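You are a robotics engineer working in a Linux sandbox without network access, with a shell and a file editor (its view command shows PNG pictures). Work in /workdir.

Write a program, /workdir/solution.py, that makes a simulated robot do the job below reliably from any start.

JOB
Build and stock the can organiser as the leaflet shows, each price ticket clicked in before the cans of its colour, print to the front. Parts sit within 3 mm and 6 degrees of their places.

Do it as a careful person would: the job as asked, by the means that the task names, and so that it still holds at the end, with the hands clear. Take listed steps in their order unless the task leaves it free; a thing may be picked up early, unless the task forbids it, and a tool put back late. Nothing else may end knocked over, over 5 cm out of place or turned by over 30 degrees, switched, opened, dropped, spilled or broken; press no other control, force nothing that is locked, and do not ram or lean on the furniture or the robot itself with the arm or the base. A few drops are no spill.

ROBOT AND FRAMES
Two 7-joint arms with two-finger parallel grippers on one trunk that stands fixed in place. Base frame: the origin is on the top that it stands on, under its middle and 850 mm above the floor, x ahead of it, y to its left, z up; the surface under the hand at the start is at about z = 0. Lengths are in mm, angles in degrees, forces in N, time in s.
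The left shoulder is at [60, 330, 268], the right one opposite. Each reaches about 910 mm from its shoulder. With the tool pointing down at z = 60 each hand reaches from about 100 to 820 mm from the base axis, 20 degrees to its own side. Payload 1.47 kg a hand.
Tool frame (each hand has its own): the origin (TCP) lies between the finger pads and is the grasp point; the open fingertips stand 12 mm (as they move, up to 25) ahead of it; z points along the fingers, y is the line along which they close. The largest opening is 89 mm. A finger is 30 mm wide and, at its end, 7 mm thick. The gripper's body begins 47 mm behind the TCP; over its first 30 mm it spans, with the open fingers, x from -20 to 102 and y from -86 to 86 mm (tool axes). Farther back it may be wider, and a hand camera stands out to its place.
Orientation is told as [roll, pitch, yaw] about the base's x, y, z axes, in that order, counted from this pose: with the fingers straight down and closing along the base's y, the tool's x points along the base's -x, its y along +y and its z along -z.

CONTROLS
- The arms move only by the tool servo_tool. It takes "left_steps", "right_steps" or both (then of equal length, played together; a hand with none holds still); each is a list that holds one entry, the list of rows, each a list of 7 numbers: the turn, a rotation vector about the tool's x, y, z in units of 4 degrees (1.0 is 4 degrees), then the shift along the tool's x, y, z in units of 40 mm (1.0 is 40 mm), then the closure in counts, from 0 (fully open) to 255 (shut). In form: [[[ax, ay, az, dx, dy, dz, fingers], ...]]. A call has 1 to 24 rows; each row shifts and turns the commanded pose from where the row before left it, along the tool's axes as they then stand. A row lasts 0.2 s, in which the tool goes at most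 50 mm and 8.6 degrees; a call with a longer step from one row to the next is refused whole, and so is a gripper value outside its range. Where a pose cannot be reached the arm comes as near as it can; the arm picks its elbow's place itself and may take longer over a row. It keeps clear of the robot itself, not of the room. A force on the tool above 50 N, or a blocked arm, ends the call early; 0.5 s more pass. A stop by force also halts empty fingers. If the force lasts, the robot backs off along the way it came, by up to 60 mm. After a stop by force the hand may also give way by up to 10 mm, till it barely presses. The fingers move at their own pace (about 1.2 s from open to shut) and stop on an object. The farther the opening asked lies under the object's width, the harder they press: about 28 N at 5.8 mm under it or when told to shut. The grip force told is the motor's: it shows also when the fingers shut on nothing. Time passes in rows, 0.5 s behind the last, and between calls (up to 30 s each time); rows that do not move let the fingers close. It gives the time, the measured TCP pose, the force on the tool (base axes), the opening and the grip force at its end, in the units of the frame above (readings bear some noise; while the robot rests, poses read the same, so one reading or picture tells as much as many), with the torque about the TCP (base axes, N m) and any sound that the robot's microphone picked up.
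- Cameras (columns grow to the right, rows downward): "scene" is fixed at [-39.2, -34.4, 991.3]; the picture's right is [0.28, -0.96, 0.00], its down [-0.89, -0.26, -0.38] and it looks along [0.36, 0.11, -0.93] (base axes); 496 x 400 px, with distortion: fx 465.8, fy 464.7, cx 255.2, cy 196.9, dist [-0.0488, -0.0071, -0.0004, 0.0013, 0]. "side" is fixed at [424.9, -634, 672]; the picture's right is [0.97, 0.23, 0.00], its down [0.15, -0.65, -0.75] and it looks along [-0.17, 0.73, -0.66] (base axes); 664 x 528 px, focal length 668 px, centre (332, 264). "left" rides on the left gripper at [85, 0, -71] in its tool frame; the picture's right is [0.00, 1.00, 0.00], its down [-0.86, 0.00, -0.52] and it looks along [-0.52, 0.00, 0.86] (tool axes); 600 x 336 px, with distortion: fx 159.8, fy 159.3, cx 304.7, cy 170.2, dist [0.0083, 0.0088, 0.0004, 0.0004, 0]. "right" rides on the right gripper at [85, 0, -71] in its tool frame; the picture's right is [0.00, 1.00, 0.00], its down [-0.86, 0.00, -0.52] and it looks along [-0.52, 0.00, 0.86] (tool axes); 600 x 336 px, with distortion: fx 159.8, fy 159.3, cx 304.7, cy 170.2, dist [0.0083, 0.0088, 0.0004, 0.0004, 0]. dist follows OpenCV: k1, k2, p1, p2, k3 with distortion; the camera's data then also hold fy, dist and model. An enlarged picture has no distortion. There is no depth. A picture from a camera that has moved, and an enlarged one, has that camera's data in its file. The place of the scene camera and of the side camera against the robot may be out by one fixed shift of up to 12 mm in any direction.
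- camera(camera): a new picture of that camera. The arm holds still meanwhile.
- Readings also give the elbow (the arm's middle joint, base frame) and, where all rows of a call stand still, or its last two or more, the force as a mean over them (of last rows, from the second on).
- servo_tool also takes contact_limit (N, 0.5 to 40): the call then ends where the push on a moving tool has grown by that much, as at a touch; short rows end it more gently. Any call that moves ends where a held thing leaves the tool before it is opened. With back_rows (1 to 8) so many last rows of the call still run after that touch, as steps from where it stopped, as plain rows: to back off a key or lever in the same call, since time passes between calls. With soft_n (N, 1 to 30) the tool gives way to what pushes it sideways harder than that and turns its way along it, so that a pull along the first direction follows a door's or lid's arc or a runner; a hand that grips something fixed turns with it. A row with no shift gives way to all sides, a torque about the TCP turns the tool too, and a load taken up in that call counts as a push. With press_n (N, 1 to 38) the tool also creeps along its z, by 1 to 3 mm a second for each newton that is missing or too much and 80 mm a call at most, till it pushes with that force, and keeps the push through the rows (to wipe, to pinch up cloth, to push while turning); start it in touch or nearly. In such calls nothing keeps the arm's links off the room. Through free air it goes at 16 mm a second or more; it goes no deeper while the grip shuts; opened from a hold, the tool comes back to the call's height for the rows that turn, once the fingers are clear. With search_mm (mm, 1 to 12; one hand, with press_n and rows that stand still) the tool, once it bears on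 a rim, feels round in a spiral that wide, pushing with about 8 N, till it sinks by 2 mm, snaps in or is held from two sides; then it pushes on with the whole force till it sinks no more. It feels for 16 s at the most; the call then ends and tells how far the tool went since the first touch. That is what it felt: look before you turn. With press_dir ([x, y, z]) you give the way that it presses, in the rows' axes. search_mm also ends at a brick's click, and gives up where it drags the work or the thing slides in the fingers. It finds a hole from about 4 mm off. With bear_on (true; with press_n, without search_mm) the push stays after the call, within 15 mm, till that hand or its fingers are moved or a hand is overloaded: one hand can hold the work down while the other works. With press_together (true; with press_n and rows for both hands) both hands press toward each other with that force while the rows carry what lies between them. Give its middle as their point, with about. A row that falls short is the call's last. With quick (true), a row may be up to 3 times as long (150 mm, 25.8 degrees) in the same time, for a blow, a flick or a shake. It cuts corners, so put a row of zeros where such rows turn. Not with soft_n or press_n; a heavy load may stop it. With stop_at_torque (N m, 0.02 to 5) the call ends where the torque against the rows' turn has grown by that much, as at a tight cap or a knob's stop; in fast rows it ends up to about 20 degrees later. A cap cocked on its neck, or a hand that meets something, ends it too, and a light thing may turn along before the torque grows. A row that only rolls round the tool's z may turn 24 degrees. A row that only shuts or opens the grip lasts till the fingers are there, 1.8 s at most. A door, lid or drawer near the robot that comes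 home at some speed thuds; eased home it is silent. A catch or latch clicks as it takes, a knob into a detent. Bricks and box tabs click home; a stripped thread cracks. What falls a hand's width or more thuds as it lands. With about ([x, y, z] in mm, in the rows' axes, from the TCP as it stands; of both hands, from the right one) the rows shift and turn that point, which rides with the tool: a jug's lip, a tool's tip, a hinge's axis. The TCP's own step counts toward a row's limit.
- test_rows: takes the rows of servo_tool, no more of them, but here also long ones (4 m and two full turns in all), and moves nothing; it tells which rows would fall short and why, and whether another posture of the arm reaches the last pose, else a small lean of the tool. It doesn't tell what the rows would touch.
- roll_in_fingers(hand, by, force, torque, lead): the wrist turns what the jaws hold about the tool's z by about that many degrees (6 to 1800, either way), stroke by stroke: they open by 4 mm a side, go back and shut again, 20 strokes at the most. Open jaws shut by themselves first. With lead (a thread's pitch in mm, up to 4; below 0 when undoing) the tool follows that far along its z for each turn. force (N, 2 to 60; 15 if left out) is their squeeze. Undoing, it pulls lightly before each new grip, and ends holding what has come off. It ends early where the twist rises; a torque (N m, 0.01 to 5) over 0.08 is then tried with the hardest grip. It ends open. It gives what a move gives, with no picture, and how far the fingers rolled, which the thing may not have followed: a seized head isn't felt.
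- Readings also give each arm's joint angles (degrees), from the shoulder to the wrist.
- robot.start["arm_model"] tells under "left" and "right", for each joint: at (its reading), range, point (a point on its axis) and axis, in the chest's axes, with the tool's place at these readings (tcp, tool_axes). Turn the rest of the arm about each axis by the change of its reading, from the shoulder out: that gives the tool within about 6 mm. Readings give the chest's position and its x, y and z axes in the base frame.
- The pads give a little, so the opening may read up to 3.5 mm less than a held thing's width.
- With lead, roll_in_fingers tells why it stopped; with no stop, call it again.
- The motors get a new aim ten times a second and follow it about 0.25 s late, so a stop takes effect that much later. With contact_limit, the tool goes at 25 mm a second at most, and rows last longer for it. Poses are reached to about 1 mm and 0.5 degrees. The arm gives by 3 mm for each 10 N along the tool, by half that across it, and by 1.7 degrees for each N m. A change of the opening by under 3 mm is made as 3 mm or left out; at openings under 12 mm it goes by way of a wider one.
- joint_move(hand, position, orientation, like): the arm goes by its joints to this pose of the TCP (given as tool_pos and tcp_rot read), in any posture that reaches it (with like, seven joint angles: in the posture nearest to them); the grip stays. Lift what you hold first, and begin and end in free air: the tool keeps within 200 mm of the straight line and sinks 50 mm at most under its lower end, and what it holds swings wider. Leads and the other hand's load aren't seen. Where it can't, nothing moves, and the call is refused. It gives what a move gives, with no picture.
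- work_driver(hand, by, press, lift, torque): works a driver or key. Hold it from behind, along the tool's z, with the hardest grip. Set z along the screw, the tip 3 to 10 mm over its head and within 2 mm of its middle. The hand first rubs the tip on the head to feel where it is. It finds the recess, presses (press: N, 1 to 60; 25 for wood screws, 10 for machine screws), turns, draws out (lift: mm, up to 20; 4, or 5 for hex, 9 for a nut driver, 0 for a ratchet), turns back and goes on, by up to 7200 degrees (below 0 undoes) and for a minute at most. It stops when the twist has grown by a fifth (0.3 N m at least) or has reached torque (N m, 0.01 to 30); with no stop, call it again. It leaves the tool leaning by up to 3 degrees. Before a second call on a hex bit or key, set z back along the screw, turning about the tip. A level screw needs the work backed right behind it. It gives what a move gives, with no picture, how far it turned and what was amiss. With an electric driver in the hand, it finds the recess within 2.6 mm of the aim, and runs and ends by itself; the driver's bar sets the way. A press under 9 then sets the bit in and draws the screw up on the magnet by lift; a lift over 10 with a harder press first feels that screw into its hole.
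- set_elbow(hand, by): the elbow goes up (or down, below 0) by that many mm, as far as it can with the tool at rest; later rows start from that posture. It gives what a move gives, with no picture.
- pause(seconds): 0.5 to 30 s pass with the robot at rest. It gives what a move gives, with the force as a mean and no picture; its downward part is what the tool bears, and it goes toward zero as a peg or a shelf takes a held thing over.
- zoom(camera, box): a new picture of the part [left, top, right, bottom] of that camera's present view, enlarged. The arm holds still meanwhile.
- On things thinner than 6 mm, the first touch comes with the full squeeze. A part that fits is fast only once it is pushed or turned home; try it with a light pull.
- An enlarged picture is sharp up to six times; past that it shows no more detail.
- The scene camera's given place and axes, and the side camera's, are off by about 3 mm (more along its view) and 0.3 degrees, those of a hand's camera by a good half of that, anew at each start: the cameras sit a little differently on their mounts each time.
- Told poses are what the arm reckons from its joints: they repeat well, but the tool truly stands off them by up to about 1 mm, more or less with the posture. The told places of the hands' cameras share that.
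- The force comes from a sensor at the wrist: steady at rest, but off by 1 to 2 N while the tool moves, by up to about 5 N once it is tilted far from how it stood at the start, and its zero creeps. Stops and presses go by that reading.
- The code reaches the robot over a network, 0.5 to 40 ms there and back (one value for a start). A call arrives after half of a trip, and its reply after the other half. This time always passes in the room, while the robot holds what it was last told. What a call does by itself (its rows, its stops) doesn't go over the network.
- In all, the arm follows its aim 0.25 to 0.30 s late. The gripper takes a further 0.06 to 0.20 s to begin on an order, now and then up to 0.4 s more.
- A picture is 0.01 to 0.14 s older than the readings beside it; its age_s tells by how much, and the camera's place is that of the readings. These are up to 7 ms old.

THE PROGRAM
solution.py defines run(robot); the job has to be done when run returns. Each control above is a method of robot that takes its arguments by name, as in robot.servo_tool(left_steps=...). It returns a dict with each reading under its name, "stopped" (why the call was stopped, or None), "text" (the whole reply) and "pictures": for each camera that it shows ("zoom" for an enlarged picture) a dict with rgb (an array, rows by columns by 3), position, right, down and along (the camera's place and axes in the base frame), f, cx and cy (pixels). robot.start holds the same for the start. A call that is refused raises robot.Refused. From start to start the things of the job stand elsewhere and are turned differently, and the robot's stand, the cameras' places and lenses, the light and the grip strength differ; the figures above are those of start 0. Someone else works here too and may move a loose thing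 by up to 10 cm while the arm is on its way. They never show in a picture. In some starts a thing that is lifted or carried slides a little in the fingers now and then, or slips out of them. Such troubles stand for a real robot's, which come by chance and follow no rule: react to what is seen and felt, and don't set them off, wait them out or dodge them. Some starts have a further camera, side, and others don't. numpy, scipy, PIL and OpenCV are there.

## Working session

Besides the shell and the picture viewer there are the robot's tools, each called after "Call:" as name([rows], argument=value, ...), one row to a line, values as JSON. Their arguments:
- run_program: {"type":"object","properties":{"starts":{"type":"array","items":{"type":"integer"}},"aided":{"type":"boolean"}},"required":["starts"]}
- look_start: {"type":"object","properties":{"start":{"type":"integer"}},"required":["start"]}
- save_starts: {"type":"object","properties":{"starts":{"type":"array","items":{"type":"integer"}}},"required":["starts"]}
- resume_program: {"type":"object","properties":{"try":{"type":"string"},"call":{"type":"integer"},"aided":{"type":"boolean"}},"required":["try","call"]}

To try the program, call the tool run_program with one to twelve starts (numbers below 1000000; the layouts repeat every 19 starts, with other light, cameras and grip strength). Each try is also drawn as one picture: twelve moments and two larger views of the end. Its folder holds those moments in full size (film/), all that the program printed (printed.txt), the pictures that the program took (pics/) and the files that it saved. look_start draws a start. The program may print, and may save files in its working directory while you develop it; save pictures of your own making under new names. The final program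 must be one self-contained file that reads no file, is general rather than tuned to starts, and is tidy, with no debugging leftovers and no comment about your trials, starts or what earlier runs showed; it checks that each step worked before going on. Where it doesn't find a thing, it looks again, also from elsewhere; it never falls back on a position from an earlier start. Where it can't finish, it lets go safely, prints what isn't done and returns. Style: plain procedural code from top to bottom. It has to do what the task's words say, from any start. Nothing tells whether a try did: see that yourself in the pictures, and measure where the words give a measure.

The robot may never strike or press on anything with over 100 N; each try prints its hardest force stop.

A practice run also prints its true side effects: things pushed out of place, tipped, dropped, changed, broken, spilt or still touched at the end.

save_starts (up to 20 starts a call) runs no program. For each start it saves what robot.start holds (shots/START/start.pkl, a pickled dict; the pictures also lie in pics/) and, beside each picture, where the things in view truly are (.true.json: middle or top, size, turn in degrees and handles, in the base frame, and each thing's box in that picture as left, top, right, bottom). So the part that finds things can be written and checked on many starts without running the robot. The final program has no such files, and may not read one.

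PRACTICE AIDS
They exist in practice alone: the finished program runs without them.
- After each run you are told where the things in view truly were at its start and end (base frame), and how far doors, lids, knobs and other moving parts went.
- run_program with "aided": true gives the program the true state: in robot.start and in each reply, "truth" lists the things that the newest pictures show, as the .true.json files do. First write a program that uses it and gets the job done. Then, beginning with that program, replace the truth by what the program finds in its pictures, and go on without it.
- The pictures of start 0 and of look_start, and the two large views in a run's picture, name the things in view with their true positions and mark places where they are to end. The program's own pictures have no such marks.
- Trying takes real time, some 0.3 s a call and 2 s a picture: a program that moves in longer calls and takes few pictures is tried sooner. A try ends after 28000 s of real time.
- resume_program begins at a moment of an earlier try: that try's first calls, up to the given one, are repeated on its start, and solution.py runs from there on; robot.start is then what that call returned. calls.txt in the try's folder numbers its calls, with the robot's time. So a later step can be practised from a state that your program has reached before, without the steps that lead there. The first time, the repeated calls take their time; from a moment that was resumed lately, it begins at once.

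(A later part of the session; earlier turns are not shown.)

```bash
            part.step = None
            return
        plan = is_off(cell, part, part.pose) and plan_transfer(cell, part, part.pose)
        if not plan:
            return
        log(cell, "RIGHTING")  # DEV
        if grip(cell, plan):
            hand, pose = plan.hand, levelled(part.pose)
            if part.kind == "can":
                pose[:3, 3] = seat_pose(cell.base, part.step)[:3, 3]
                servo(cell, hand, (shift(z=2) @ cell.aim[hand], 2))
                come_down(cell, hand, pose @ inverse(cell.held[hand].in_hand), 2, 5)
            let_go(cell, hand)
            part.pose = pose


def inspect(cell):
    """Look the organiser over from two sides, and see to the parts that seem to be off in both views."""
    parts = [part for part in cell.parts if part.step is not None and part.kind != "ticket"]
    verdicts = []
    for _, view in islice(views_over(cell, cell.base[:3, 3], (230, 230, 111), 270), 2):
        pose, share = fit_base(cell, view, cell.base)
        if share > 0.45:
            move_base(cell, pose)
            poses = [measure_part(view, part) for part in parts]
            log(cell, "inspect", share, [pose is not None and (misfit(cell, part, pose) if part.kind == "can" else tilt_of(pose)) for part, pose in zip(parts, poses)])  # DEV
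            verdicts.append([0 if pose is None else 1 if is_off(cell, part, pose) else -1
                             for part, pose in zip(parts, poses)])
    for part, verdict in zip(parts, np.sum(verdicts, 0) if verdicts else ()):
        if verdict > 0:
            log(cell, "SUSPECT", part.step)  # DEV
            plan = plan_transfer(cell, part, part.pose)
            if plan:
                take_turn(cell, plan.hand)
                if not travel(cell, plan.hand, plan.posture):
                    settle(cell, part)


def make_room(cell):
    """Slide the base, by the foot of a plate in it, to where the hands can reach all of its places."""
    handles = [part for part in cell.parts if part.step is not None and part.kind in ("tall stop", "divider")]
    goal = cell.base[0, 3] + (best_slide(cell) if handles else 0)
    # The best handle is pulled square to its face, on a line through the middle of the base.
    handles.sort(key=lambda part: abs(part.pose[1, 3] - cell.base[1, 3]) + 100 * abs(part.pose[0, 0]))
    for handle in handles[:2] * 2:
        slide = goal - cell.base[0, 3]
        if abs(slide) < 5 or handle.step is None:
            continue
        plan = plan_transfer(cell, handle, shift(slide) @ handle.pose, deeper=SIZES[handle.kind][2] - 47)
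        if plan and grip(cell, plan):
            hand, start, before = plan.hand, tool_pose(cell, plan.hand), handle.pose
            servo(cell, hand, (shift(slide + 4 * np.sign(slide)) @ cell.aim[hand], 2), contact_limit=38)
            log(cell, "  slid", tool_pose(cell, hand)[:3, 3] - start[:3, 3], reading(cell, hand, "contact_force"))  # DEV
            servo(cell, hand, (shift(-4 * np.sign(slide)) @ cell.aim[hand], 2))
            move = shift(*(tool_pose(cell, hand) - start)[:2, 3])
            let_go(cell, hand)
            handle.pose = before
            move_base(cell, move @ cell.base)
            if not see_base(cell):
                find_base(cell)
            settle(cell, handle)


def try_step(cell, step):
    """Fetch a part and put it in, or get as far with that as the parts allow."""
    kind, colour = LEAFLET[step][:2]
    plan = plan_step(cell, step)
    if kind not in ("can", "ticket") and (not plan or plan.cost > 22 and stands(plan.part)):
        make_room(cell)
        plan = plan_step(cell, step)
    if not plan and not any(cell.failed.values()):
        raise RuntimeError(f"no hand can bring a {colour} {kind} to its place")
    if not plan:
        cell.failed = {hand: [] for hand in HANDS}
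        return
    part = plan.part
    log(cell, step, part.kind, part.colour, plan.hand, "lean", plan.lean, "cost", plan.cost, plan.stopover)  # DEV
    if not grip(cell, plan):
        return
    origin = part.pose
    if stands(part) and all(apart(origin, slot)[0] > 20 for _, slot in cell.vacated):
        cell.vacated.append((kind, levelled(origin)))
    rise(cell, plan.hand, carry_height(cell, part))
    if not deliver(cell, step, plan.stopover):
        log(cell, "SLIPPED OUT", cell.heard)  # DEV
        last = part.pose[:3, 3]
        cell.held, part.pose = dict.fromkeys(HANDS), origin
        if np.linalg.norm((last - origin[:3, 3])[:2]) > 20:
            find_again(cell, part, last)
    elif part.step is not None:
        settle(cell, part)


def open_steps(cell):
    done = [part.step for part in cell.parts]
    return [step for step in range(len(LEAFLET)) if step not in done]


def build(cell, end):
    """Do the leaflet's steps before this one, each until its part sits in its place."""
    tries = [0] * end
    while min(open_steps(cell), default=end) < end:
        step = open_steps(cell)[0]
        tries[step] += 1
        if tries[step] > 12:
            raise RuntimeError(f"the {LEAFLET[step][0]} could not be put in")
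        try_step(cell, step)


def set_down(cell):
    """Put what a hand still holds back where it came from, or else on what is below it."""
    hand, held = cell.active, cell.held[cell.active]
    if held and holds(cell, hand):
        plans = (plan_delivery(cell, hand, held, slot) for slot in free_slots(cell, held.part))
        for plan in islice(filter(None, plans), 1):
            travel(cell, hand, plan.posture)
        servo(cell, hand, (shift(z=-cell.aim[hand][2, 3]) @ cell.aim[hand], 4), contact_limit=5)
        let_go(cell, hand)
    cell.held = dict.fromkeys(HANDS)


def new_cell(robot):
    """All that is known about the robot and its surroundings."""
    cell = SimpleNamespace(robot=robot, readings=dict(robot.start), heard=[], active="right", rest={},
                           held=dict.fromkeys(HANDS), counts=dict.fromkeys(HANDS, 0), corrections={},
                           failed={hand: [] for hand in HANDS}, margins=MARGINS[0],
                           anchor=None, base=None, parts=[], vacated=[])
    cell.aim = {hand: tool_pose(cell, hand) for hand in HANDS}
    cell.mounts = {hand: inverse(cell.aim[hand]) @ camera_pose(robot.start["pictures"][hand]) for hand in HANDS}
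    return cell


def run(robot):
    cell = new_cell(robot)
    first_can = [kind for kind, *_ in LEAFLET].index("can")
    try:
        survey(cell)
        build(cell, first_can)
        make_room(cell)
        inspect(cell)
        build(cell, len(LEAFLET))
        inspect(cell)
        build(cell, len(LEAFLET))
    except (RuntimeError, robot.Refused) as trouble:
        print("Stopped:", trouble)
        set_down(cell)
    for hand in cell.rest:
        if np.abs(joints_of(cell, hand) - cell.rest[hand]).max() > 5:
            travel(cell, hand, cell.rest[hand])
    undone = [f"{LEAFLET[step][1]} {LEAFLET[step][0]}" for step in open_steps(cell)]
    print("Not in place: " + ", ".join(undone) if undone else "The organiser is built and stocked.")
    log(cell, "end", _time.time() - _T0)  # DEV
'''
open('src/e_job.py','w').write(head+tail)
E
./build.sh; cat dev/t_plan.py
```

```text
2015 solution.py
import os,sys,pickle,json,glob,time
import numpy as np
exec(open('/workdir/src/a_model.py').read()+open('/workdir/src/b_plan.py').read())
sys.path.insert(0,'/workdir')
from dev.u import SH
def joints_of(cell,h): return cell.q[h]
def reading(cell,h,k): return cell.gap[h]
def log(cell,*a,**k): print('    ',*[round(x,1) if isinstance(x,float) else x for x in a],end=';')
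def truth(s):
    T={}
    for f in sorted(glob.glob(f'/workdir/shots/{s}/pics/*true.json')):
        for t in json.load(open(f))['things']: T[(t['name'],tuple(t['centre']))]=t
    return list(T.values())
KIND={'lane divider':('divider','white'),'low stop':('low stop','green'),'tall stop':('tall stop','red'),'stout can':('can','black'),'pale ale can':('can','orange'),'pilsner can':('can','blue')}
def make(s):
    d=pickle.load(open(f'/workdir/shots/{s}/start.pkl','rb'))
    cell=SimpleNamespace(q={h:np.array(d[h+'_joint angles']) for h in HANDS},gap={h:88.7 for h in HANDS},held={h:None for h in HANDS},parts=[],active='left',failed={h:[] for h in HANDS},vacated=[])
    for t in truth(s):
        if t['name']=='organiser base': cell.base=upright(*t['centre'][:2],18,t['yaw']+90)
        else:
            k,c=KIND[t['name']]; cell.parts.append(SimpleNamespace(kind=k,colour=c,pose=upright(*t['centre'][:2],16,t['yaw'] if k!='can' else 0),done=False,step=None))
    dx,dy=SH[s]
    if sum(p.kind=='can' for p in cell.parts)<6: cell.parts.append(SimpleNamespace(kind='can',colour='blue',pose=upright(380+dx,-279+dy,16),done=False,step=None))
    for c,y in (('blue',-135),('black',-207),('orange',-279)): cell.parts.append(SimpleNamespace(kind='ticket',colour=c,pose=upright(200+dx,y+dy,16,-90),done=False,step=None))
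    dv=[p for p in cell.parts if p.kind=='divider']
    cell.rack=upright(*np.mean([p.pose[:2,3] for p in dv],0),16,yaw_of(dv[0].pose))@shift(-47)
    cell.anchor=np.array([*cell.rack[:2,3],0]); cell.margins=MARGINS[0]
    return cell
def go(cell,h,q,tag):
    t=time.time(); r=route(cell,h,cell.q[h],q)
    if r is None: print('   NO ROUTE',tag,h,np.round(cell.q[h]),np.round(q))
    T=sum(np.abs(a-b).max()/45+.5 for a,b in zip([cell.q[h]]+(r or [q]),r or [q]))
    cell.q[h]=q
    return '%s:%d/%.1fs'%(tag,len(r or []),T)
if __name__=='__main__':
  for s in map(int,sys.argv[1:]):
    cell=make(s); t0=time.time()
    cell.rest={h:rest_posture(cell,h) for h in HANDS}
    print('layout',s,'rack',np.round(cell.rack[:2,3]-SH[s]),round(yaw_of(cell.rack)),'base',np.round(cell.base[:2,3]),round(yaw_of(cell.base)))
    go(cell,'right',cell.rest['right'],'park'),go(cell,'left',cell.rest['left'],'park')
    t=time.time()
    dx=best_slide(cell)
    print('  slide',dx,'%.1f'%(time.time()-t)); cell.base=shift(dx)@cell.base
    step=0
    while step<len(LEAFLET):
        kind,col=LEAFLET[step][:2]; seat=seat_pose(cell.base,step); t=time.time()
        pl=plan_step(cell,step)
        if cell.margins!=MARGINS[0]: print('  tight',kind,col)
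        if pl is None:
            part=spare_parts(cell,step)[0]; print('  FAIL',kind,col,np.round(part.pose[:2,3]),np.round(seat[:2,3])); part.pose=seat; part.step=step; step+=1; continue
        t=time.time()-t; h=pl.hand; txt=''; part=pl.part
        if h!=cell.active: txt+=go(cell,cell.active,cell.rest[cell.active],'park'); cell.active=h
        cell.gap[h]=open_gap(kind)
        txt+=' '+go(cell,h,pl.posture,'pick')
        cell.held[h]=SimpleNamespace(part=part,in_hand=inverse(pl.grasp)); cell.gap[h]=grip_width(kind)
        txt+=' '+go(cell,h,pl.put,'put')
        if (pl.cost>24 or abs(pl.lean)>30 or pl.stopover is not None or kind=='ticket' and os.environ.get('T')): print('  %-9s %-6s %-5s lean %3d spin %4d cost %.1f'%(kind,col,h,pl.lean,pl.spin,pl.cost),txt,'%.1f'%t,'STOPOVER' if pl.stopover is not None else '')
        cell.held[h]=None; cell.vacated.append((kind,part.pose))
        if pl.stopover is not None: part.pose=pl.stopover
        else: part.pose=seat; part.step=step; step+=1
```

```bash
cd /workdir && ls && wc -l src/*.py && cat build.sh && cat src/a_model.py
```

```text
build.sh
dev
mont.py
pics
runs
shots
solution.py
src
src_bak_024
start0
v
zm.py
  366 src/a_model.py
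  401 src/b_plan.py
  114 src/c_move.py
  460 src/d_see.py
  627 src/e_job.py
   47 src/z_dev.py
 2015 total
#!/bin/bash
# build.sh [final]
cd /workdir
if [ "$1" = final ]; then cat src/[a-e]_*.py | grep -v '# DEV$' > solution.py
else cat src/[a-e]_*.py src/z_dev.py > solution.py; fi
python3 -c "import ast;ast.parse(open('solution.py').read())" && wc -l solution.py
"""Build and stock the can organiser.

Lengths are in mm and angles in degrees. A pose is a 4 x 4 matrix in the robot's base frame.
A part's own frame lies in the middle of its body's lower face, x along its width and z up.
"""
from functools import lru_cache
from itertools import islice, product
from types import SimpleNamespace

import cv2
import numpy as np
from scipy.ndimage import gaussian_filter
from scipy.optimize import least_squares
from scipy.spatial.distance import cdist
from scipy.spatial.transform import Rotation

HANDS = ("left", "right")

# Width, thickness and height of each body, the cut at its top corners, and where its tabs are.
SIZES = {"tall stop": (52, 4, 75), "low stop": (52, 4, 40), "divider": (140, 4, 55),
         "ticket": (47.8, 7.4, 30), "can": (53, 53, 111)}
CORNER_CUTS = {"tall stop": 8, "low stop": 8, "divider": 15, "ticket": 1}
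TABS = {"tall stop": (0,), "low stop": (0,), "divider": (-40, 40), "ticket": (0,), "can": ()}
TAB_WIDTH, TAB_DEPTH = 24, 10
SLOT_SIZE = (24.6, 4.6)
# A ticket's label: width, lower and upper edge. A can's rim: radii. Its pull tab: size and middle.
LABEL = (40.2, 2.8, 23.4)
RIM_RADII = (21, 21.4, 21.8, 22.2, 22.6)
PULL_TAB = ((13.4, 24), (0, -6.2, 108.7))
# Weights on red, green and blue that make a thing of each colour stand out from grey.
TINTS = {"red": (1, -0.5, -0.5), "green": (-0.7, 1, -0.3), "blue": (-0.8, 0, 0.8),
         "orange": (0.7, 0, -0.7), "white": (0.33, 0.33, 0.33), "black": (-0.33, -0.33, -0.33)}

# The organiser's base: x runs from its front edge to the back, y to the left.
BASE_SIZE = (190, 226, 18)
LANES = {"black": 66, "orange": 0, "blue": -66}
# The leaflet's steps in order: kind of part, colour, and x, y and yaw of its place on the base.
LEAFLET = (
    [("tall stop", "red", 62, y, -90) for y in (0, -66, 66)]
    + [("low stop", "green", -54, y, -90) for y in (-66, 0, 66)]
    + [("divider", "white", 8, y, 0) for y in (-99, -33, 33, 99)]
    + [("can", colour, 31.5, LANES[colour], 0) for colour in ("orange", "blue", "black")]
    + [("can", colour, -23.6, LANES[colour], 0) for colour in ("orange", "blue", "black")]
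    + [("ticket", colour, -80, LANES[colour], -90) for colour in ("blue", "orange", "black")])

# The rack that the plates come in, and the tray with the cans and tickets.
CARRIER_TOP = 16
RACK_SIZE = (270, 230, CARRIER_TOP)
RACK_SLOTS = ([("tall stop", "red", -58, y, -90) for y in (-72, 0, 72)]
              + [("low stop", "green", -103, y, -90) for y in (-72, 0, 72)]
              + [("divider", "white", 47, y, 0) for y in (-84, -28, 28, 84)])
TICKET_PITCH = 72

# Furniture and goods to keep clear of, as two corners of a box, counted from the rack's middle.
KEEP_OUT = [
    ((-148, 193, 0), (400, 253, 1000)),      # side frame of the shelf
    ((-198, 173, 0), (-143, 273, 180)),      # packets that hang on it
    ((-800, 305, 0), (400, 400, 1000)),      # curtain
    ((322, -1200, 0), (420, 253, 1000)),     # back rail and wall
    ((-5, -1200, 0), (330, -665, 280)),      # bottles
    ((-125, -1200, 0), (0, -720, 135)),      # other cans
    ((147, -505, 0), (330, 0, 60)),          # the leaning leaflet, in steps
    ((175, -505, 0), (330, 0, 130)),
    ((210, -505, 0), (330, 0, 200)),
    ((245, -505, 0), (330, 0, 275))]
# Room to leave to the furniture and to the idle arm: as wanted, and at the least.
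MARGINS = ((15, 22), (3, 18))

# The arms: shoulder, step from each joint to the next, joint ranges, and capsules round the links
# of the left arm (link, two ends in that link's frame, radius). The right arm is its mirror image.
SHOULDERS = {"left": (60, 330, 268), "right": (60, -330, 268)}
JOINT_STEPS = [(0, 0, 0), (0, 0, 0), (0, 0, 293), (52.5, 0, 0), (-77.5, 0, 342.5), (0, 0, 0),
               (-76, 0, 97)]
TOOL_LENGTH = 149.9
JOINT_LOW = np.array([-170, -110, -150, 15, -130, -60, -171])
JOINT_HIGH = np.array([170, 110, 150, 176, 130, 150, 171])
LINK_CAPSULES = [
    (0, (0, 0, -100), (0, 0, 0), 50), (0, (0, 10, 0), (0, -50, 0), 50),
    (1, (0, -85, 0), (0, -85, 90), 52), (1, (0, -85, 100), (0, 0, 130), 50),
    (1, (0, 0, 130), (0, 0, 200), 48),
    (2, (0, 0, -93), (52, 0, 0), 48), (2, (52, 0, 0), (52, 30, 0), 48),
    (3, (0, 75, 0), (-67, 70, 57), 48), (3, (-77, 70, 67), (-77, 0, 77), 46),
    (3, (-77, 0, 77), (-77, 0, 177), 46),
    (4, (0, 0, -165), (0, 55, -75), 40), (4, (0, 55, -75), (0, 70, 0), 34),
    (5, (0, 40, 0), (0, -10, 0), 40), (5, (0, 0, 0), (-76, 0, 5), 42),
    (5, (-76, 0, -5), (-76, 0, 95), 42)]
FULL_GAP, GAP_PER_COUNT, SHUT = 88.7, 0.348, 255
# How far a held part may have slid down in the fingers.
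SAG = 20


# ---------------------------------------------------------------------------------------------
# Poses

def shift(x=0.0, y=0.0, z=0.0):
    pose = np.eye(4)
    pose[:3, 3] = x, y, z
    return pose


def turn(axis, degrees):
    pose = np.eye(4)
    pose[:3, :3] = Rotation.from_euler(axis, degrees, degrees=True).as_matrix()
    return pose


def upright(x, y, z, yaw=0.0):
    return shift(x, y, z) @ turn("z", yaw)


def nudge(values):
    """The pose for a shift (three numbers) and a rotation vector in degrees (three more)."""
    pose = shift(*values[:3])
    pose[:3, :3] = Rotation.from_rotvec(np.radians(values[3:6])).as_matrix()
    return pose


def inverse(pose):
    return np.linalg.inv(pose)


def transform(pose, points):
    """Points carried by a pose, or by each of a stack of poses."""
    rotation = np.swapaxes(pose[..., :3, :3], -1, -2)
    return np.asarray(points, float) @ rotation + pose[..., None, :3, 3]


def yaw_of(pose):
    return np.degrees(np.arctan2(pose[1, 0], pose[0, 0]))


def wrapped(degrees):
    return (np.asarray(degrees) + 180) % 360 - 180


def unit(vectors):
    return vectors / np.linalg.norm(vectors, axis=-1, keepdims=True)


def tilt_of(pose):
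    return np.degrees(np.arccos(np.clip(pose[2, 2], -1, 1)))


def levelled(pose):
    return upright(*pose[:3, 3], yaw_of(pose))


def apart(a, b):
    """Distance and angle between two poses."""
    angle = Rotation.from_matrix(a[:3, :3].T @ b[:3, :3]).magnitude()
    return np.linalg.norm(a[:3, 3] - b[:3, 3]), np.degrees(angle)


DOWN = turn("y", 180)


# ---------------------------------------------------------------------------------------------
# Kinematics

def link_frames(hand, joints):
    """Poses of the seven links and the tool, for each row of joint angles."""
    angles = np.radians(np.atleast_2d(joints))
    frame, frames = shift(*SHOULDERS[hand]), []
    for i, step in enumerate(JOINT_STEPS):
        a, b = (2, 0) if i % 2 else (0, 1) if hand == "right" else (1, 0)
        link = np.tile(shift(*step), (len(angles), 1, 1))
        link[:, a, a] = link[:, b, b] = np.cos(angles[:, i])
        link[:, b, a] = np.sin(angles[:, i])
        link[:, a, b] = -link[:, b, a]
        frame = frame @ link
        frames.append(frame)
    frames.append(frame @ shift(z=TOOL_LENGTH) @ np.diag([-1, -1, 1, 1]))
    return np.stack(frames, 1)


def follow(hand, joints, goals, rounds):
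    """Bring each posture to its goal pose by least joint motion, as the servo does.

    Returns the joint angles, whether the goal was reached, and how far from singular the arm is.
    """
    joints = np.array(joints, float)
    lever, side = 300.0, 1 if hand == "right" else -1
    for _ in range(rounds + 1):
        frames = link_frames(hand, joints)
        tool = frames[:, 7]
        axes = side * frames[:, :7, :3, 2]
        axes[:, 1::2] = frames[:, 1:7:2, :3, 1]
        arms = (tool[:, None, :3, 3] - frames[:, :7, :3, 3]) / lever
        jacobian = np.concatenate([np.cross(axes, arms), axes], 2)
        twist = Rotation.from_matrix(goals[..., :3, :3] @ np.swapaxes(tool[:, :3, :3], 1, 2))
        error = np.c_[(goals[..., :3, 3] - tool[:, :3, 3]) / lever, twist.as_rotvec()]
        square = np.swapaxes(jacobian, 1, 2) @ jacobian
        step = (jacobian @ np.linalg.solve(square + 1e-3 * np.eye(6), error[..., None]))[..., 0]
        joints += np.degrees(step / np.maximum(1, 2 * np.abs(step).max(1, keepdims=True)))
    agility = np.sqrt(np.abs(np.linalg.eigvalsh(square)[:, 0]))
    return joints, np.abs(error).max(1) < 2e-3, agility


def in_range(joints):
    return ((joints > JOINT_LOW) & (joints < JOINT_HIGH)).all(-1)


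def postures(hand, goal, count=28):
    """Joint angles that reach a pose, with the elbow in many different places."""
    rng = np.random.default_rng(0)
    wrist = transform(goal, [(0, 0, -240)])[0] - SHOULDERS[hand]
    heading = np.degrees(np.arctan2(wrist[1], wrist[0])) * (1 if hand == "right" else -1)
    swing = np.linspace(-110, 110, count)
    seeds = np.tile([heading, 0, 0, 115, 0, 70, 0], (count, 1)).astype(float)
    seeds[:, 0] += swing
    seeds[:, 1] += rng.uniform(-50, 40, count)
    seeds[:, 2] -= swing * rng.uniform(0.3, 1.1, count)
    spin = yaw_of(inverse(link_frames(hand, seeds[count // 2])[0, 7]) @ goal)
    seeds[:, 6] = spin if hand == "right" else -spin
    joints, reached, _ = follow(hand, seeds, goal, 18)
    joints = wrapped(joints[reached])
    return joints[in_range(joints)]


# ---------------------------------------------------------------------------------------------
# Clearance: the robot is a set of balls, everything else a set of boxes and upright cylinders

@lru_cache(None)
def ball_row(start, end, radius, spacing):
    count = int(np.ceil(np.linalg.norm(np.subtract(end, start)) / spacing)) + 1
    return np.c_[np.linspace(start, end, count), np.full(count, radius)]


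def link_balls(hand, frames, links=range(6)):
    """Centres and radii of the balls round these links, for each posture."""
    mirror = (1, 1 if hand == "left" else -1, 1)
    rows = [(link, ball_row(start, end, radius, 40))
            for link, start, end, radius in LINK_CAPSULES if link in links]
    centres = [transform(frames[:, link], balls[:, :3] * mirror) for link, balls in rows]
    return np.concatenate(centres, 1), np.concatenate([balls[:, 3] for _, balls in rows])


def fingertip(gap):
    """How far the fingertips stand ahead of the TCP at this opening."""
    return 24.5 - 12.5 * (max(gap - 25, 0) / 64) ** 2


@lru_cache(None)
def tool_balls(gap):
    """Balls round the gripper and its camera, in the tool's frame."""
    tip, half = fingertip(gap), gap / 2
    rows = [ball_row((0, -34, -66), (0, 34, -66), 19, 17),
            ball_row((0, -26, -90), (0, 26, -90), 27, 26),
            ball_row((0, -14, -120), (0, 14, -120), 38, 28),
            ball_row((0, 0, -150), (0, 0, -200), 42, 50),
            ball_row((-42, 0, -93), (-42, 0, -106), 16, 13),
            ball_row((40, 0, -100), (78, 0, -88), 14, 19),
            ball_row((88, 0, -78), (97, 0, -84), 17, 10)]
    for side in (-1, 1):
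        pad, rib = side * (half + 3.3), side * (half + 8.5)
        for z in (tip - 3.3, tip - 13, tip - 24):
            rows.append(ball_row((-12.7, pad, z), (12.7, pad, z), 3.3, 6.5))
        for z in (tip - 11, tip - 22):
            rows.append(ball_row((-5, rib, z), (5, rib, z), 4, 10))
        rows.append(ball_row((0, side * (half + 8), -24), (0, side * (34 + 0.43 * gap), -45), 15, 14))
    return np.concatenate(rows)


def profile(kind):
    """The corners round the face of a plate or ticket, with its tabs."""
    half, height, cut = SIZES[kind][0] / 2, SIZES[kind][2], CORNER_CUTS[kind]
    corners = [(half, 0), (half, height - cut), (half - cut, height),
               (cut - half, height), (-half, height - cut), (-half, 0)]
    for tab in TABS[kind]:
        left, right = tab - TAB_WIDTH / 2, tab + TAB_WIDTH / 2
        corners += [(left, 0), (left, -TAB_DEPTH), (right, -TAB_DEPTH), (right, 0)]
    return np.insert(np.array(corners, float), 1, 0, axis=1)


def load_balls(kind, in_hand):
    """Balls round a held part, in the tool's frame."""
    if kind == "can":
        foot = [(20 * np.cos(angle), 20 * np.sin(angle), 6, 6.5) for angle in np.radians(range(0, 360, 45))]
        balls = np.r_[foot, ball_row((0, 0, 27), (0, 0, 80), 26.5, 27)] - (0, 0, SAG, 0)
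    else:
        end, low = SIZES[kind][0] / 2 - 4, 4 - TAB_DEPTH - SAG
        balls = np.r_[ball_row((-end, 0, low), (end, 0, low), 4, 15), np.insert(profile(kind)[:6], 3, 2, axis=1)]
    return np.c_[transform(in_hand, balls[:, :3]), balls[:, 3]]


def block(pose, size, radius=0.0):
    """An obstacle that stands on a pose, with its upright edges rounded by the radius."""
    half = np.array(size, float) / 2
    centre = pose @ shift(z=half[2])
    return SimpleNamespace(inward=inverse(centre), half=half - (radius, radius, 0), radius=radius,
                           middle=centre[:3, 3], extent=np.abs(centre[:3, :3]) @ half)


def box(low, high):
    middle = np.add(low, high) / 2
    return block(shift(middle[0], middle[1], low[2]), np.subtract(high, low))


def part_block(part, spread=0.0):
    width, thickness, height = SIZES[part.kind]
    radius = spread + (width / 2 if part.kind == "can" else 0)
    return block(part.pose, (width + 2 * spread, thickness + 2 * spread, height), radius)


def stand_blocks():
    """The table top, the camera mast with its foot, and the arms' pedestals."""
    found = [box((-900, -1500, -100), (1200, 1500, 0)),
             box((-110, -28, 0), (65, 28, 105)), block(shift(), (92, 92, 95), 46),
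             block(shift(12, -4, 100) @ turn("y", -15.3), (70, 70, 900), 35)]
    for x, y, _ in SHOULDERS.values():
        found += [block(shift(x, y), (130, 130, 168), 65), block(shift(x, y), (150, 150, 30), 75)]
    return found


def obstacles(cell, without=None, spread=0.0):
    """The robot's stand, the furniture and the things of the job, as far as they are known."""
    found = stand_blocks() + [box(cell.anchor + low - cell.margins[0], cell.anchor + high + cell.margins[0])
                              for low, high in KEEP_OUT if cell.anchor is not None]
    if cell.base is not None:
        found.append(block(cell.base @ shift(z=-BASE_SIZE[2]), BASE_SIZE))
    return found + [part_block(part, spread) for part in cell.parts if part is not without]


def gaps(blocks, centres, radii):
    """For each set of balls, its gap to each of the obstacles, up to 60 mm."""
    found = np.full((len(centres), len(blocks)), 60.0)
    low, high = (centres - radii[:, None]).min((0, 1)), (centres + radii[:, None]).max((0, 1))
    for i, item in enumerate(blocks):
        if (np.abs(np.clip(item.middle, low, high) - item.middle) - item.extent).max() > 60:
            continue
        x, y, z = (np.abs(transform(item.inward, centres.reshape(-1, 3))) - item.half).T
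        flat = (np.sqrt(np.maximum(x, 0) ** 2 + np.maximum(y, 0) ** 2)
                + np.minimum(np.maximum(x, y), 0) - item.radius)
        gap = np.sqrt(np.maximum(flat, 0) ** 2 + np.maximum(z, 0) ** 2) + np.minimum(np.maximum(flat, z), 0)
        found[:, i] = np.minimum((gap.reshape(len(centres), -1) - radii).min(1), 60)
    return found


def tool_gaps(blocks, poses, balls):
    return gaps(blocks, transform(poses, balls[:, :3]), balls[:, 3])


def arm_gaps(blocks, hand, joints, idle):
    """For each posture, the arm's gaps to the obstacles, to its own shoulder and to the idle arm."""
    frames = link_frames(hand, joints)
    centres, radii = link_balls(hand, frames, range(1, 6))
    body = tool_balls(50)
    body = body[body[:, 3] > 10]
    whole = np.concatenate([centres, transform(frames[:, 7], body[:, :3])], 1)
    sizes = np.r_[radii, body[:, 3]]
    other_arm = (cdist(whole.reshape(-1, 3), idle[:, :3]) - idle[:, 3]).min(1).reshape(len(whole), -1)
    shoulder, shoulder_radii = link_balls(hand, frames, (0, 1))
    wrist = len(link_balls(hand, frames[:1], (1, 2, 3))[1]) + 2
    own = np.linalg.norm(whole[:, wrist:, None] - shoulder[:, None], axis=3) - shoulder_radii
    return np.c_[gaps(blocks, centres, radii), (own.min(2) - sizes[wrist:]).min(1) - 10,
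                 (other_arm - sizes).min(1)]


def arm_as_balls(cell, hand, joints):
    """An idle arm as balls, with the room that the robot keeps round it."""
    frames = link_frames(hand, joints)
    centres, radii = link_balls(hand, frames)
    balls = tool_balls(FULL_GAP)
    balls = balls[balls[:, 3] > 10]
    centres = np.r_[centres[0], transform(frames[0, 7], balls[:, :3])]
    return np.c_[centres, np.r_[radii, balls[:, 3]] + cell.margins[1]]
```

```bash
cd /workdir && cat src/b_plan.py
```

```text
# ---------------------------------------------------------------------------------------------
# Planning

def other(hand):
    return "left" if hand == "right" else "right"


def travel_time(a, b):
    change = np.abs(a - b)
    return (change.max(-1) + 0.15 * change.sum(-1)) / 60


def route(cell, hand, start, goal):
    """Postures to pass on the way to the goal, each reached by a straight joint move, or None."""
    held = cell.held[hand]
    blocks = obstacles(cell, held and held.part, spread=12)
    idle = arm_as_balls(cell, other(hand), joints_of(cell, other(hand)))
    balls = tool_balls(round(float(reading(cell, hand, "finger_gap"))))
    if held:
        balls = np.r_[balls, load_balls(held.part.kind, held.in_hand)]

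    def spare(joints):
        tools = link_frames(hand, joints)[:, 7]
        return np.c_[tool_gaps(blocks, tools, balls) - 8, arm_gaps(blocks, hand, joints, idle) - 15]

    def free(a, b):
        joints = np.linspace(a, b, int(np.abs(a - b).max() / 3) + 3)
        allowed = np.minimum(spare(joints[[0, -1]]).min(0), 0) - 2
        return all((spare(some) > allowed).all() for some in (joints[1::5], joints))

    if free(start, goal):
        return [goal]
    rng = np.random.default_rng(0)
    share = rng.uniform(0, 1, (400, 1))
    stops = start + share * (goal - start) + rng.normal(size=(400, 7)) * rng.uniform(4, 35, (400, 1))
    for end in (start, goal):
        raised = np.array([shift(z=z) for z in (40, 90, 150)]) @ link_frames(hand, end)[0, 7]
        stops = np.r_[stops, follow(hand, [end] * 3, raised, 8)[0]]
    stops = stops[in_range(stops) & (link_frames(hand, stops)[:, 7, 2, 2] < -0.5)]
    stops = stops[spare(stops).min(1) > 8]
    stops = stops[np.argsort(travel_time(start, stops) + travel_time(stops, goal))][:120]
    from_start, to_goal = [], []
    for stop in stops:
        first, second = free(start, stop), free(stop, goal)
        if first and second:
            return [stop, goal]
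        from_start += [stop] * first
        to_goal += [stop] * second
    pairs = sorted(((a, b) for a in from_start for b in to_goal), key=lambda pair: travel_time(*pair))
    return next(([a, b, goal] for a, b in pairs[:120] if free(a, b)), None)


def stances(blocks, hand, idle, pose, offset):
    """Postures this far off a pose from which the servo can go straight to it, with costs."""
    top = joints = postures(hand, shift(*offset) @ pose)
    fine, cost = np.ones(len(top), bool), np.zeros(len(top))
    for rest in np.linspace(offset, 0, int(np.ceil(np.linalg.norm(offset) / 45)) + 1):
        if not fine.any():
            return top[:0], cost[:0]
        joints, reached, agility = follow(hand, joints, shift(*rest) @ pose, 3)
        room = arm_gaps(blocks, hand, joints, idle).min(1)
        fine &= reached & in_range(joints) & (room > 6) & (agility > 0.06)
        margin = np.minimum(joints - JOINT_LOW, JOINT_HIGH - joints).min(1)
        cost = np.maximum(cost, np.maximum(45 - room, 0) ** 2 / 150 + np.maximum(0.2 - agility, 0) * 40
                          + np.maximum(8 - margin, 0) / 4 + np.abs(joints[:, [2, 4]]).sum(1) / 90)
    return top[fine], cost[fine]


def rest_posture(cell, hand):
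    """A high posture as far out as there is room, with the bulge of the shoulder turned to the back."""
    blocks = obstacles(cell)
    joints = np.array([(85, -8, heading - 85, 85, 0, 95, -130) for heading in range(-25, 30, 5)], float)
    frames = link_frames(hand, joints)
    room = np.minimum(gaps(blocks, *link_balls(hand, frames, range(2, 6))),
                      tool_gaps(blocks, frames[:, 7], tool_balls(FULL_GAP))).min(1)
    return joints[np.argmax(np.minimum(room, 50))]


def grasp(kind, spin, lean):
    """The tool's pose in the part's frame, leaning about the line along which the fingers close."""
    if kind == "ticket":
        # By its two ends, and a little to the front, where the dividers leave room.
        hold = upright(0, -4, SIZES[kind][2] + 2, spin + 90)
    else:
        hold = upright(0, 0, SIZES[kind][2] - 14, spin)
    return hold @ turn("y", lean) @ DOWN @ shift(z=-10)


def leans(kind):
    sizes = (7, 10, 14, 20, 30) if kind == "ticket" else (15, 30, 45)
    return [0] + [side * size for size in sizes for side in (1, -1)]


def all_grasps(kind):
    """Every way to hold a plate or ticket, each with a cost: by its faces from any side, or by two edges."""
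    width, thickness, height = SIZES[kind]
    found = [(grasp(kind, spin, lean), abs(lean) / 5) for lean in leans(kind) for spin in (0, 180)]
    sides = ([(x, height - 14, 0) for x in {0, *TABS[kind]}] + [(x, 0, 180) for x in TABS[kind]]
             + [(side * (width / 2 - 14), height / 2, side * 90) for side in (1, -1)])
    for (x, z, side), lean, spin, back in product(sides, (0, 25, -25, 45, -45), (0, 180), (10, 21)):
        tool = shift(x, 0, z) @ turn("y", side + lean) @ turn("z", spin) @ DOWN @ shift(z=-back)
        found.append((tool, abs(lean) / 5 + back / 3))
    levels, spins = ([height / 2], (0, 180)) if kind == "divider" else ((2, 15, height - 12), (90, -90))
    for z, face, spin, lean, depth in product(levels, (90, -90), spins, (0, 15, -15), (thickness / 2, 10)):
        tips = shift(z=z) @ turn("x", face) @ turn("z", spin) @ shift(z=depth) @ turn("y", lean)
        reach = fingertip(grip_width(kind, tips)) + 15 * np.sin(np.radians(abs(lean))) + 0.4
        found.append((tips @ shift(z=-reach), abs(lean) / depth + 12 - depth / 2))
    palm = tool_balls(FULL_GAP)[tool_balls(FULL_GAP)[:, 2] < -50]
    room = tool_gaps([block(shift(), SIZES[kind])], np.array([tool for tool, _ in found]), palm)[:, 0]
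    return [option for option, free in zip(found, room) if free > 3]


def grip_width(kind, tool):
    """How wide a part is between the fingers, given the tool's pose in its frame."""
    return SIZES[kind][np.argmax(np.abs(tool[:3, 1]))]


def open_gap(width):
    return width + (18 if width < 9 else 11)


def release_gap(width):
    return width + (12 if width < 9 else 6)


def held_part(part, tool):
    return SimpleNamespace(part=part, in_hand=inverse(tool), width=grip_width(part.kind, tool))


def stands(part):
    return tilt_of(part.pose) < 8


def grasp_frame(part):
    """A part that leans a little in its slot is taken as if it stood straight."""
    return levelled(part.pose) if stands(part) else part.pose


def carry_height(cell, part):
    """How far a part is lifted to pass over everything between its two places."""
    tallest = max(SIZES[item.kind][2] for item in cell.parts
                  if item.kind != "can" or part.kind in ("can", "ticket"))
    return tallest + SAG + 4 + (0 if part.kind == "can" else TAB_DEPTH)


def spins_of(kind):
    return np.arange(0, 360, 7.5 if kind == "can" else 180)


def way_in(tools):
    """The steepest direction from which the open fingers can slide over a part."""
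    closing = tools[..., :3, 1]
    return unit((0, 0, 1) - closing * closing[..., 2:])


def room_for(blocks, tools, gap, distances=(0, 12, 30, 60)):
    """The room that the open hand has at these distances on its way in to each of the poses."""
    poses = np.tile(tools, (len(distances), 1, 1, 1))
    poses[..., :3, 3] += np.multiply.outer(distances, way_in(tools))
    return tool_gaps(blocks, poses.reshape(-1, 4, 4), tool_balls(gap)).min(1).reshape(-1, len(tools)).min(0)


def stances_over(cell, hand, part, tool, room):
    """Postures over a pose of the tool that have not failed before: rows of joint angles and cost."""
    idle = arm_as_balls(cell, other(hand), cell.rest[other(hand)])
    joints, cost = stances(obstacles(cell, part), hand, idle, tool, (0, 0, carry_height(cell, part)))
    fresh = [all(np.abs(posture - failed).max() > 12 for failed in cell.failed[hand]) for posture in joints]
    return np.c_[joints, cost + max(9 - room, 0) ** 2 / 5][np.array(fresh, bool)]


def stations(cell, hand, part, tools, gap, wanted=()):
    """Ways to stand over these poses of the tool, one for each spin of a part: spin, posture and cost."""
    spins, room = spins_of(part.kind), room_for(obstacles(cell, part), tools, gap)
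    chosen, found = [], []
    for i in np.argsort(-room):
        distinct = all(abs(wrapped(spins[i] - spin)) > 25 for spin in chosen)
        if room[i] > 1.5 and (distinct or spins[i] % 180 in wanted):
            chosen.append(spins[i])
            found += [(spins[i], *row) for row in stances_over(cell, hand, part, tools[i], room[i])]
    return np.reshape(found, (-1, 9))


def turning_cost(kind, angles):
    """Plates and cans look the same when turned half round, but a ticket is printed on one face only."""
    if kind == "ticket":
        return (angles % 360 != 0) * 1e6
    return (angles % 180 != 0) * 20


def new_plan(part, hand, tool, posture, cost):
    return SimpleNamespace(part=part, hand=hand, grasp=tool, posture=posture, cost=cost, stopover=None)


def plan_transfer(cell, part, seat, deeper=0):
    """Choose the hand, the grasp and the posture for taking a part that is to go to a pose, or None."""
    best = None
    for lean in leans(part.kind):
        grasps = shift(z=-deeper) @ np.array([grasp(part.kind, spin, lean) for spin in spins_of(part.kind)])
        width = grip_width(part.kind, grasps[0])
        for hand in sorted(HANDS, key=lambda name: name != cell.active):
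            effort = abs(lean) / 5 + (hand != cell.active) * 3
            if best and best.cost < effort + 9:
                continue
            puts = stations(cell, hand, part, seat @ grasps, release_gap(width))
            if not len(puts):
                continue
            picks = stations(cell, hand, part, grasp_frame(part) @ grasps, open_gap(width), puts[:, 0] % 180)
            if not len(picks):
                continue
            cost = (effort + turning_cost(part.kind, picks[:, None, 0] - puts[:, 0])
                    + (picks[:, 8] + travel_time(joints_of(cell, hand), picks[:, 1:8]))[:, None]
                    + puts[:, 8] + travel_time(picks[:, None, 1:8], puts[:, 1:8]))
            i, j = np.unravel_index(np.argmin(cost), cost.shape)
            if cost[i, j] < (best.cost if best else 1e3):
                tool = shift(z=-deeper) @ grasp(part.kind, picks[i, 0], lean)
                best = new_plan(part, hand, tool, picks[i, 1:8], cost[i, j])
                best.lean, best.put, best.spin = lean, puts[j, 1:8], picks[i, 0] - puts[j, 0]  # DEV
    return best


def plan_delivery(cell, hand, held, seat):
    """The spin that a held part will have at a pose, the posture over it and the cost, or None."""
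    kind = held.part.kind
    tools = np.array([seat @ turn("z", spin) @ inverse(held.in_hand) for spin in spins_of(kind)])
    if tilt_of(tools[0] @ DOWN) > 50:
        return None
    puts = stations(cell, hand, held.part, tools, release_gap(held.width), wanted=[0])
    cost = puts[:, 8] + turning_cost(kind, puts[:, 0]) + travel_time(joints_of(cell, hand), puts[:, 1:8])
    if not len(puts) or cost.min() > 1e3:
        return None
    best = puts[np.argmin(cost)]
    return SimpleNamespace(spin=best[0], posture=best[1:8], cost=cost.min())


def hands_clear(kind, giving, taking):
    """Whether one hand can take a part by one grasp while the other holds it by another."""
    a = tool_balls(release_gap(grip_width(kind, giving)))
    b = tool_balls(open_gap(grip_width(kind, taking)))
    gap = cdist(transform(giving, a[:, :3]), transform(taking, b[:, :3])) - a[:, 3:] - b[:, 3]
    return gap.min() > 4 and gap[a[:, 3] > 10][:, b[:, 3] > 10].min() > 30


def hand_overs(kind, tool):
    """How often a part that is held by this grasp has to change hands before it is held from the top."""
    if tilt_of(tool @ DOWN) < 50:
        return 0
    tops = [shift(x) @ grasp(kind, spin, lean) for x in TABS[kind] for spin in (0, 180) for lean in (0, 25, -25)]
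    return 1 if any(hands_clear(kind, tool, top) for top in tops) else 2


def plan_pick_up(cell, part, seat):
    """Choose the hand, the grasp and the posture for picking up a plate or ticket however it lies, or None."""
    if part.kind == "can":
        return None
    blocks, pose = obstacles(cell, part), grasp_frame(part)
    lowest = transform(pose, profile(part.kind))[:, 2].min() - abs(pose[2, 1]) * SIZES[part.kind][1] / 2
    floor = block(shift(*pose[:2, 3], min(lowest, CARRIER_TOP) - 50), (400, 400, 50))
    options = []
    for tool, cost in all_grasps(part.kind):
        tilt, gap = tilt_of(pose @ tool @ DOWN), open_gap(grip_width(part.kind, tool))
        if tilt < 62 and room_for(blocks + [floor], (pose @ tool)[None], gap)[0] > 0.5:
            room = room_for(blocks, (pose @ tool)[None], gap, (6, 18, 36, 60))[0]
            options.append((cost + tilt / 8 + 10 * hand_overs(part.kind, tool), tool, room))
    best = None
    for (effort, tool, room), hand in product(sorted(options, key=lambda option: option[0]), HANDS):
        if best and best.cost < effort + 3:
            break
        if hand_overs(part.kind, tool) == 0 and not plan_delivery(cell, hand, held_part(part, tool), seat):
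            effort += 12
        for row in stances_over(cell, hand, part, pose @ tool, room):
            if not best or effort + row[7] < best.cost:
                best = new_plan(part, hand, tool, row[:7], effort + row[7])
                best.lean = "fallen", tilt_of(pose @ tool @ DOWN), hand_overs(part.kind, tool), grip_width(part.kind, tool), room, len(options)  # DEV
    return best


def plan_meeting(cell, part, grasps):
    """Where in the air both hands can hold a part by these grasps: its pose, and the postures to start from."""
    left, right = grasps["left"], grasps["right"]
    across = unit(right[:3, 2] - left[:3, 2])
    ahead = unit(np.cross(left[:3, 2] + 0.01 * left[:3, 0], across))
    middle = shift(*(left[:3, 3] + right[:3, 3]) / 2)
    middle[:3, :3] = np.transpose([ahead, across, np.cross(ahead, across)])
    blocks, best, lowest = obstacles(cell, part), None, np.inf
    for yaw, pitch, y, x, z in product((0, 25, -25), (0, -30, 30), (0, 70, -70), (300, 380), (290, 390)):
        pose = upright(x, y, z, yaw) @ turn("y", pitch) @ inverse(middle)
        idle, starts, total = arm_as_balls(cell, other(cell.active), cell.rest[other(cell.active)]), {}, 0
        for hand in (cell.active, other(cell.active)):
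            tool = pose @ grasps[hand]
            if total > lowest or tool_gaps(blocks, tool[None], tool_balls(FULL_GAP)).min() < 25:
                break
            joints, cost = stances(blocks, hand, idle, tool, -70 * tool[:3, 2])
            if not len(joints):
                break
            starts[hand], total = joints[np.argmin(cost)], total + cost.min()
            idle = arm_as_balls(cell, hand, follow(hand, [starts[hand]], tool, 6)[0][0])
        if len(starts) == 2 and total < lowest:
            best, lowest = (pose, starts), total
    log(cell, "  meeting", lowest, best and transform(best[0], [(0, 0, 0)]))  # DEV
    return best


def plan_hand_over(cell, seat):
    """The grasp with which the other hand is to take over the held part, and where they meet, or None."""
    held, taker = cell.held[cell.active], other(cell.active)
    kind, giving, options = held.part.kind, inverse(held.in_hand), []
    for taking, cost in all_grasps(kind) if kind != "can" else ():
        if hands_clear(kind, giving, taking):
            delivery = plan_delivery(cell, taker, held_part(held.part, taking), seat)
            if delivery or hand_overs(kind, taking) == 1:
                options.append((cost + (delivery.cost if delivery else 60), taking))
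    log(cell, "  hand-over options", sorted(option[0] for option in options)[:5])  # DEV
    for _, taking in sorted(options, key=lambda option: option[0])[:6]:
        meeting = plan_meeting(cell, held.part, {cell.active: giving, taker: taking})
        if meeting:
            return SimpleNamespace(grasp=taking, pose=meeting[0], postures=meeting[1])
    return None


def seat_pose(base, step):
    _, _, x, y, yaw = LEAFLET[step]
    return base @ upright(x, y, 0, yaw)


def spare_parts(cell, step):
    """The loose parts that would do for a step: those that lie about, then the farthest first."""
    def order(part):
        distance = apart(part.pose, cell.base)[0]
        return stands(part) and distance > 120, -distance

    parts = [part for part in cell.parts if part.step is None and (part.kind, part.colour) == LEAFLET[step][:2]]
    return sorted(parts, key=order)


def imagine(cell, **changes):
    return SimpleNamespace(**{**vars(cell), **changes})


def free_slots(cell, part):
    """The places in the rack or on the tray where such a part has stood, and none stands now."""
    others = [item.pose for item in cell.parts if item is not part]
    return [slot for kind, slot in cell.vacated
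            if kind == part.kind and all(apart(slot, pose)[0] > 35 for pose in others)]


def stopovers(cell, part, seat):
    """The free slots from which a part could be taken to its seat."""
    for slot, spin in product(free_slots(cell, part), (0, 180) if part.kind == "ticket" else (0,)):
        moved = SimpleNamespace(kind=part.kind, pose=slot @ turn("z", spin))
        later = imagine(cell, parts=[moved if item is part else item for item in cell.parts])
        if plan_transfer(later, moved, seat):
            yield moved.pose


def plan_stopover(cell, part, seat):
    """Plan to bring a part to a slot from which it can be taken to its seat, or None."""
    for slot in stopovers(cell, part, seat):
        plan = plan_transfer(cell, part, slot)
        if plan:
            plan.stopover = slot
            return plan
    return None


def plan_step(cell, step):
    """Plan the next move for a step, with as much room to the furniture as can be had, or None."""
    seat = seat_pose(cell.base, step)
    for planners in ((plan_transfer, plan_stopover), (plan_pick_up,)):
        for cell.margins, planner, part in product(MARGINS, planners, spare_parts(cell, step)):
            plan = (planner if stands(part) else plan_pick_up)(cell, part, seat)
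            if plan:
                return plan
    return None


def hardest_step(cell, base, limit):
    """The cost of the hardest outer part that is still to come, were the base at this pose."""
    worst = 0
    for step in reversed(range(len(LEAFLET))):
        kind, _, _, y, _ = LEAFLET[step]
        spare = [part for part in spare_parts(cell, step) if stands(part)][-1:]
        if spare and kind != "can" and abs(y) >= 66 and worst < limit:
            built = [SimpleNamespace(kind=LEAFLET[i][0], pose=seat_pose(base, i)) for i in range(step)]
            plan = plan_transfer(imagine(cell, base=base, parts=built + spare), spare[0], seat_pose(base, step))
            worst = max(worst, plan.cost if plan else np.inf)
    return worst


def best_slide(cell):
    """How far ahead the base has to be slid so that the hands can reach all of its places."""
    best, lowest = 0, np.inf
    for distance in (0, 25, -25, 45, -45, 70, 100):
        if lowest < 22 or abs(distance) > 45 and lowest < np.inf:
            break
        cost = hardest_step(cell, shift(distance) @ cell.base, lowest - 4)
        if cost < lowest - 4:
            best, lowest = distance, cost
        log(cell, "   slide", distance, cost)  # DEV
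    return best
```

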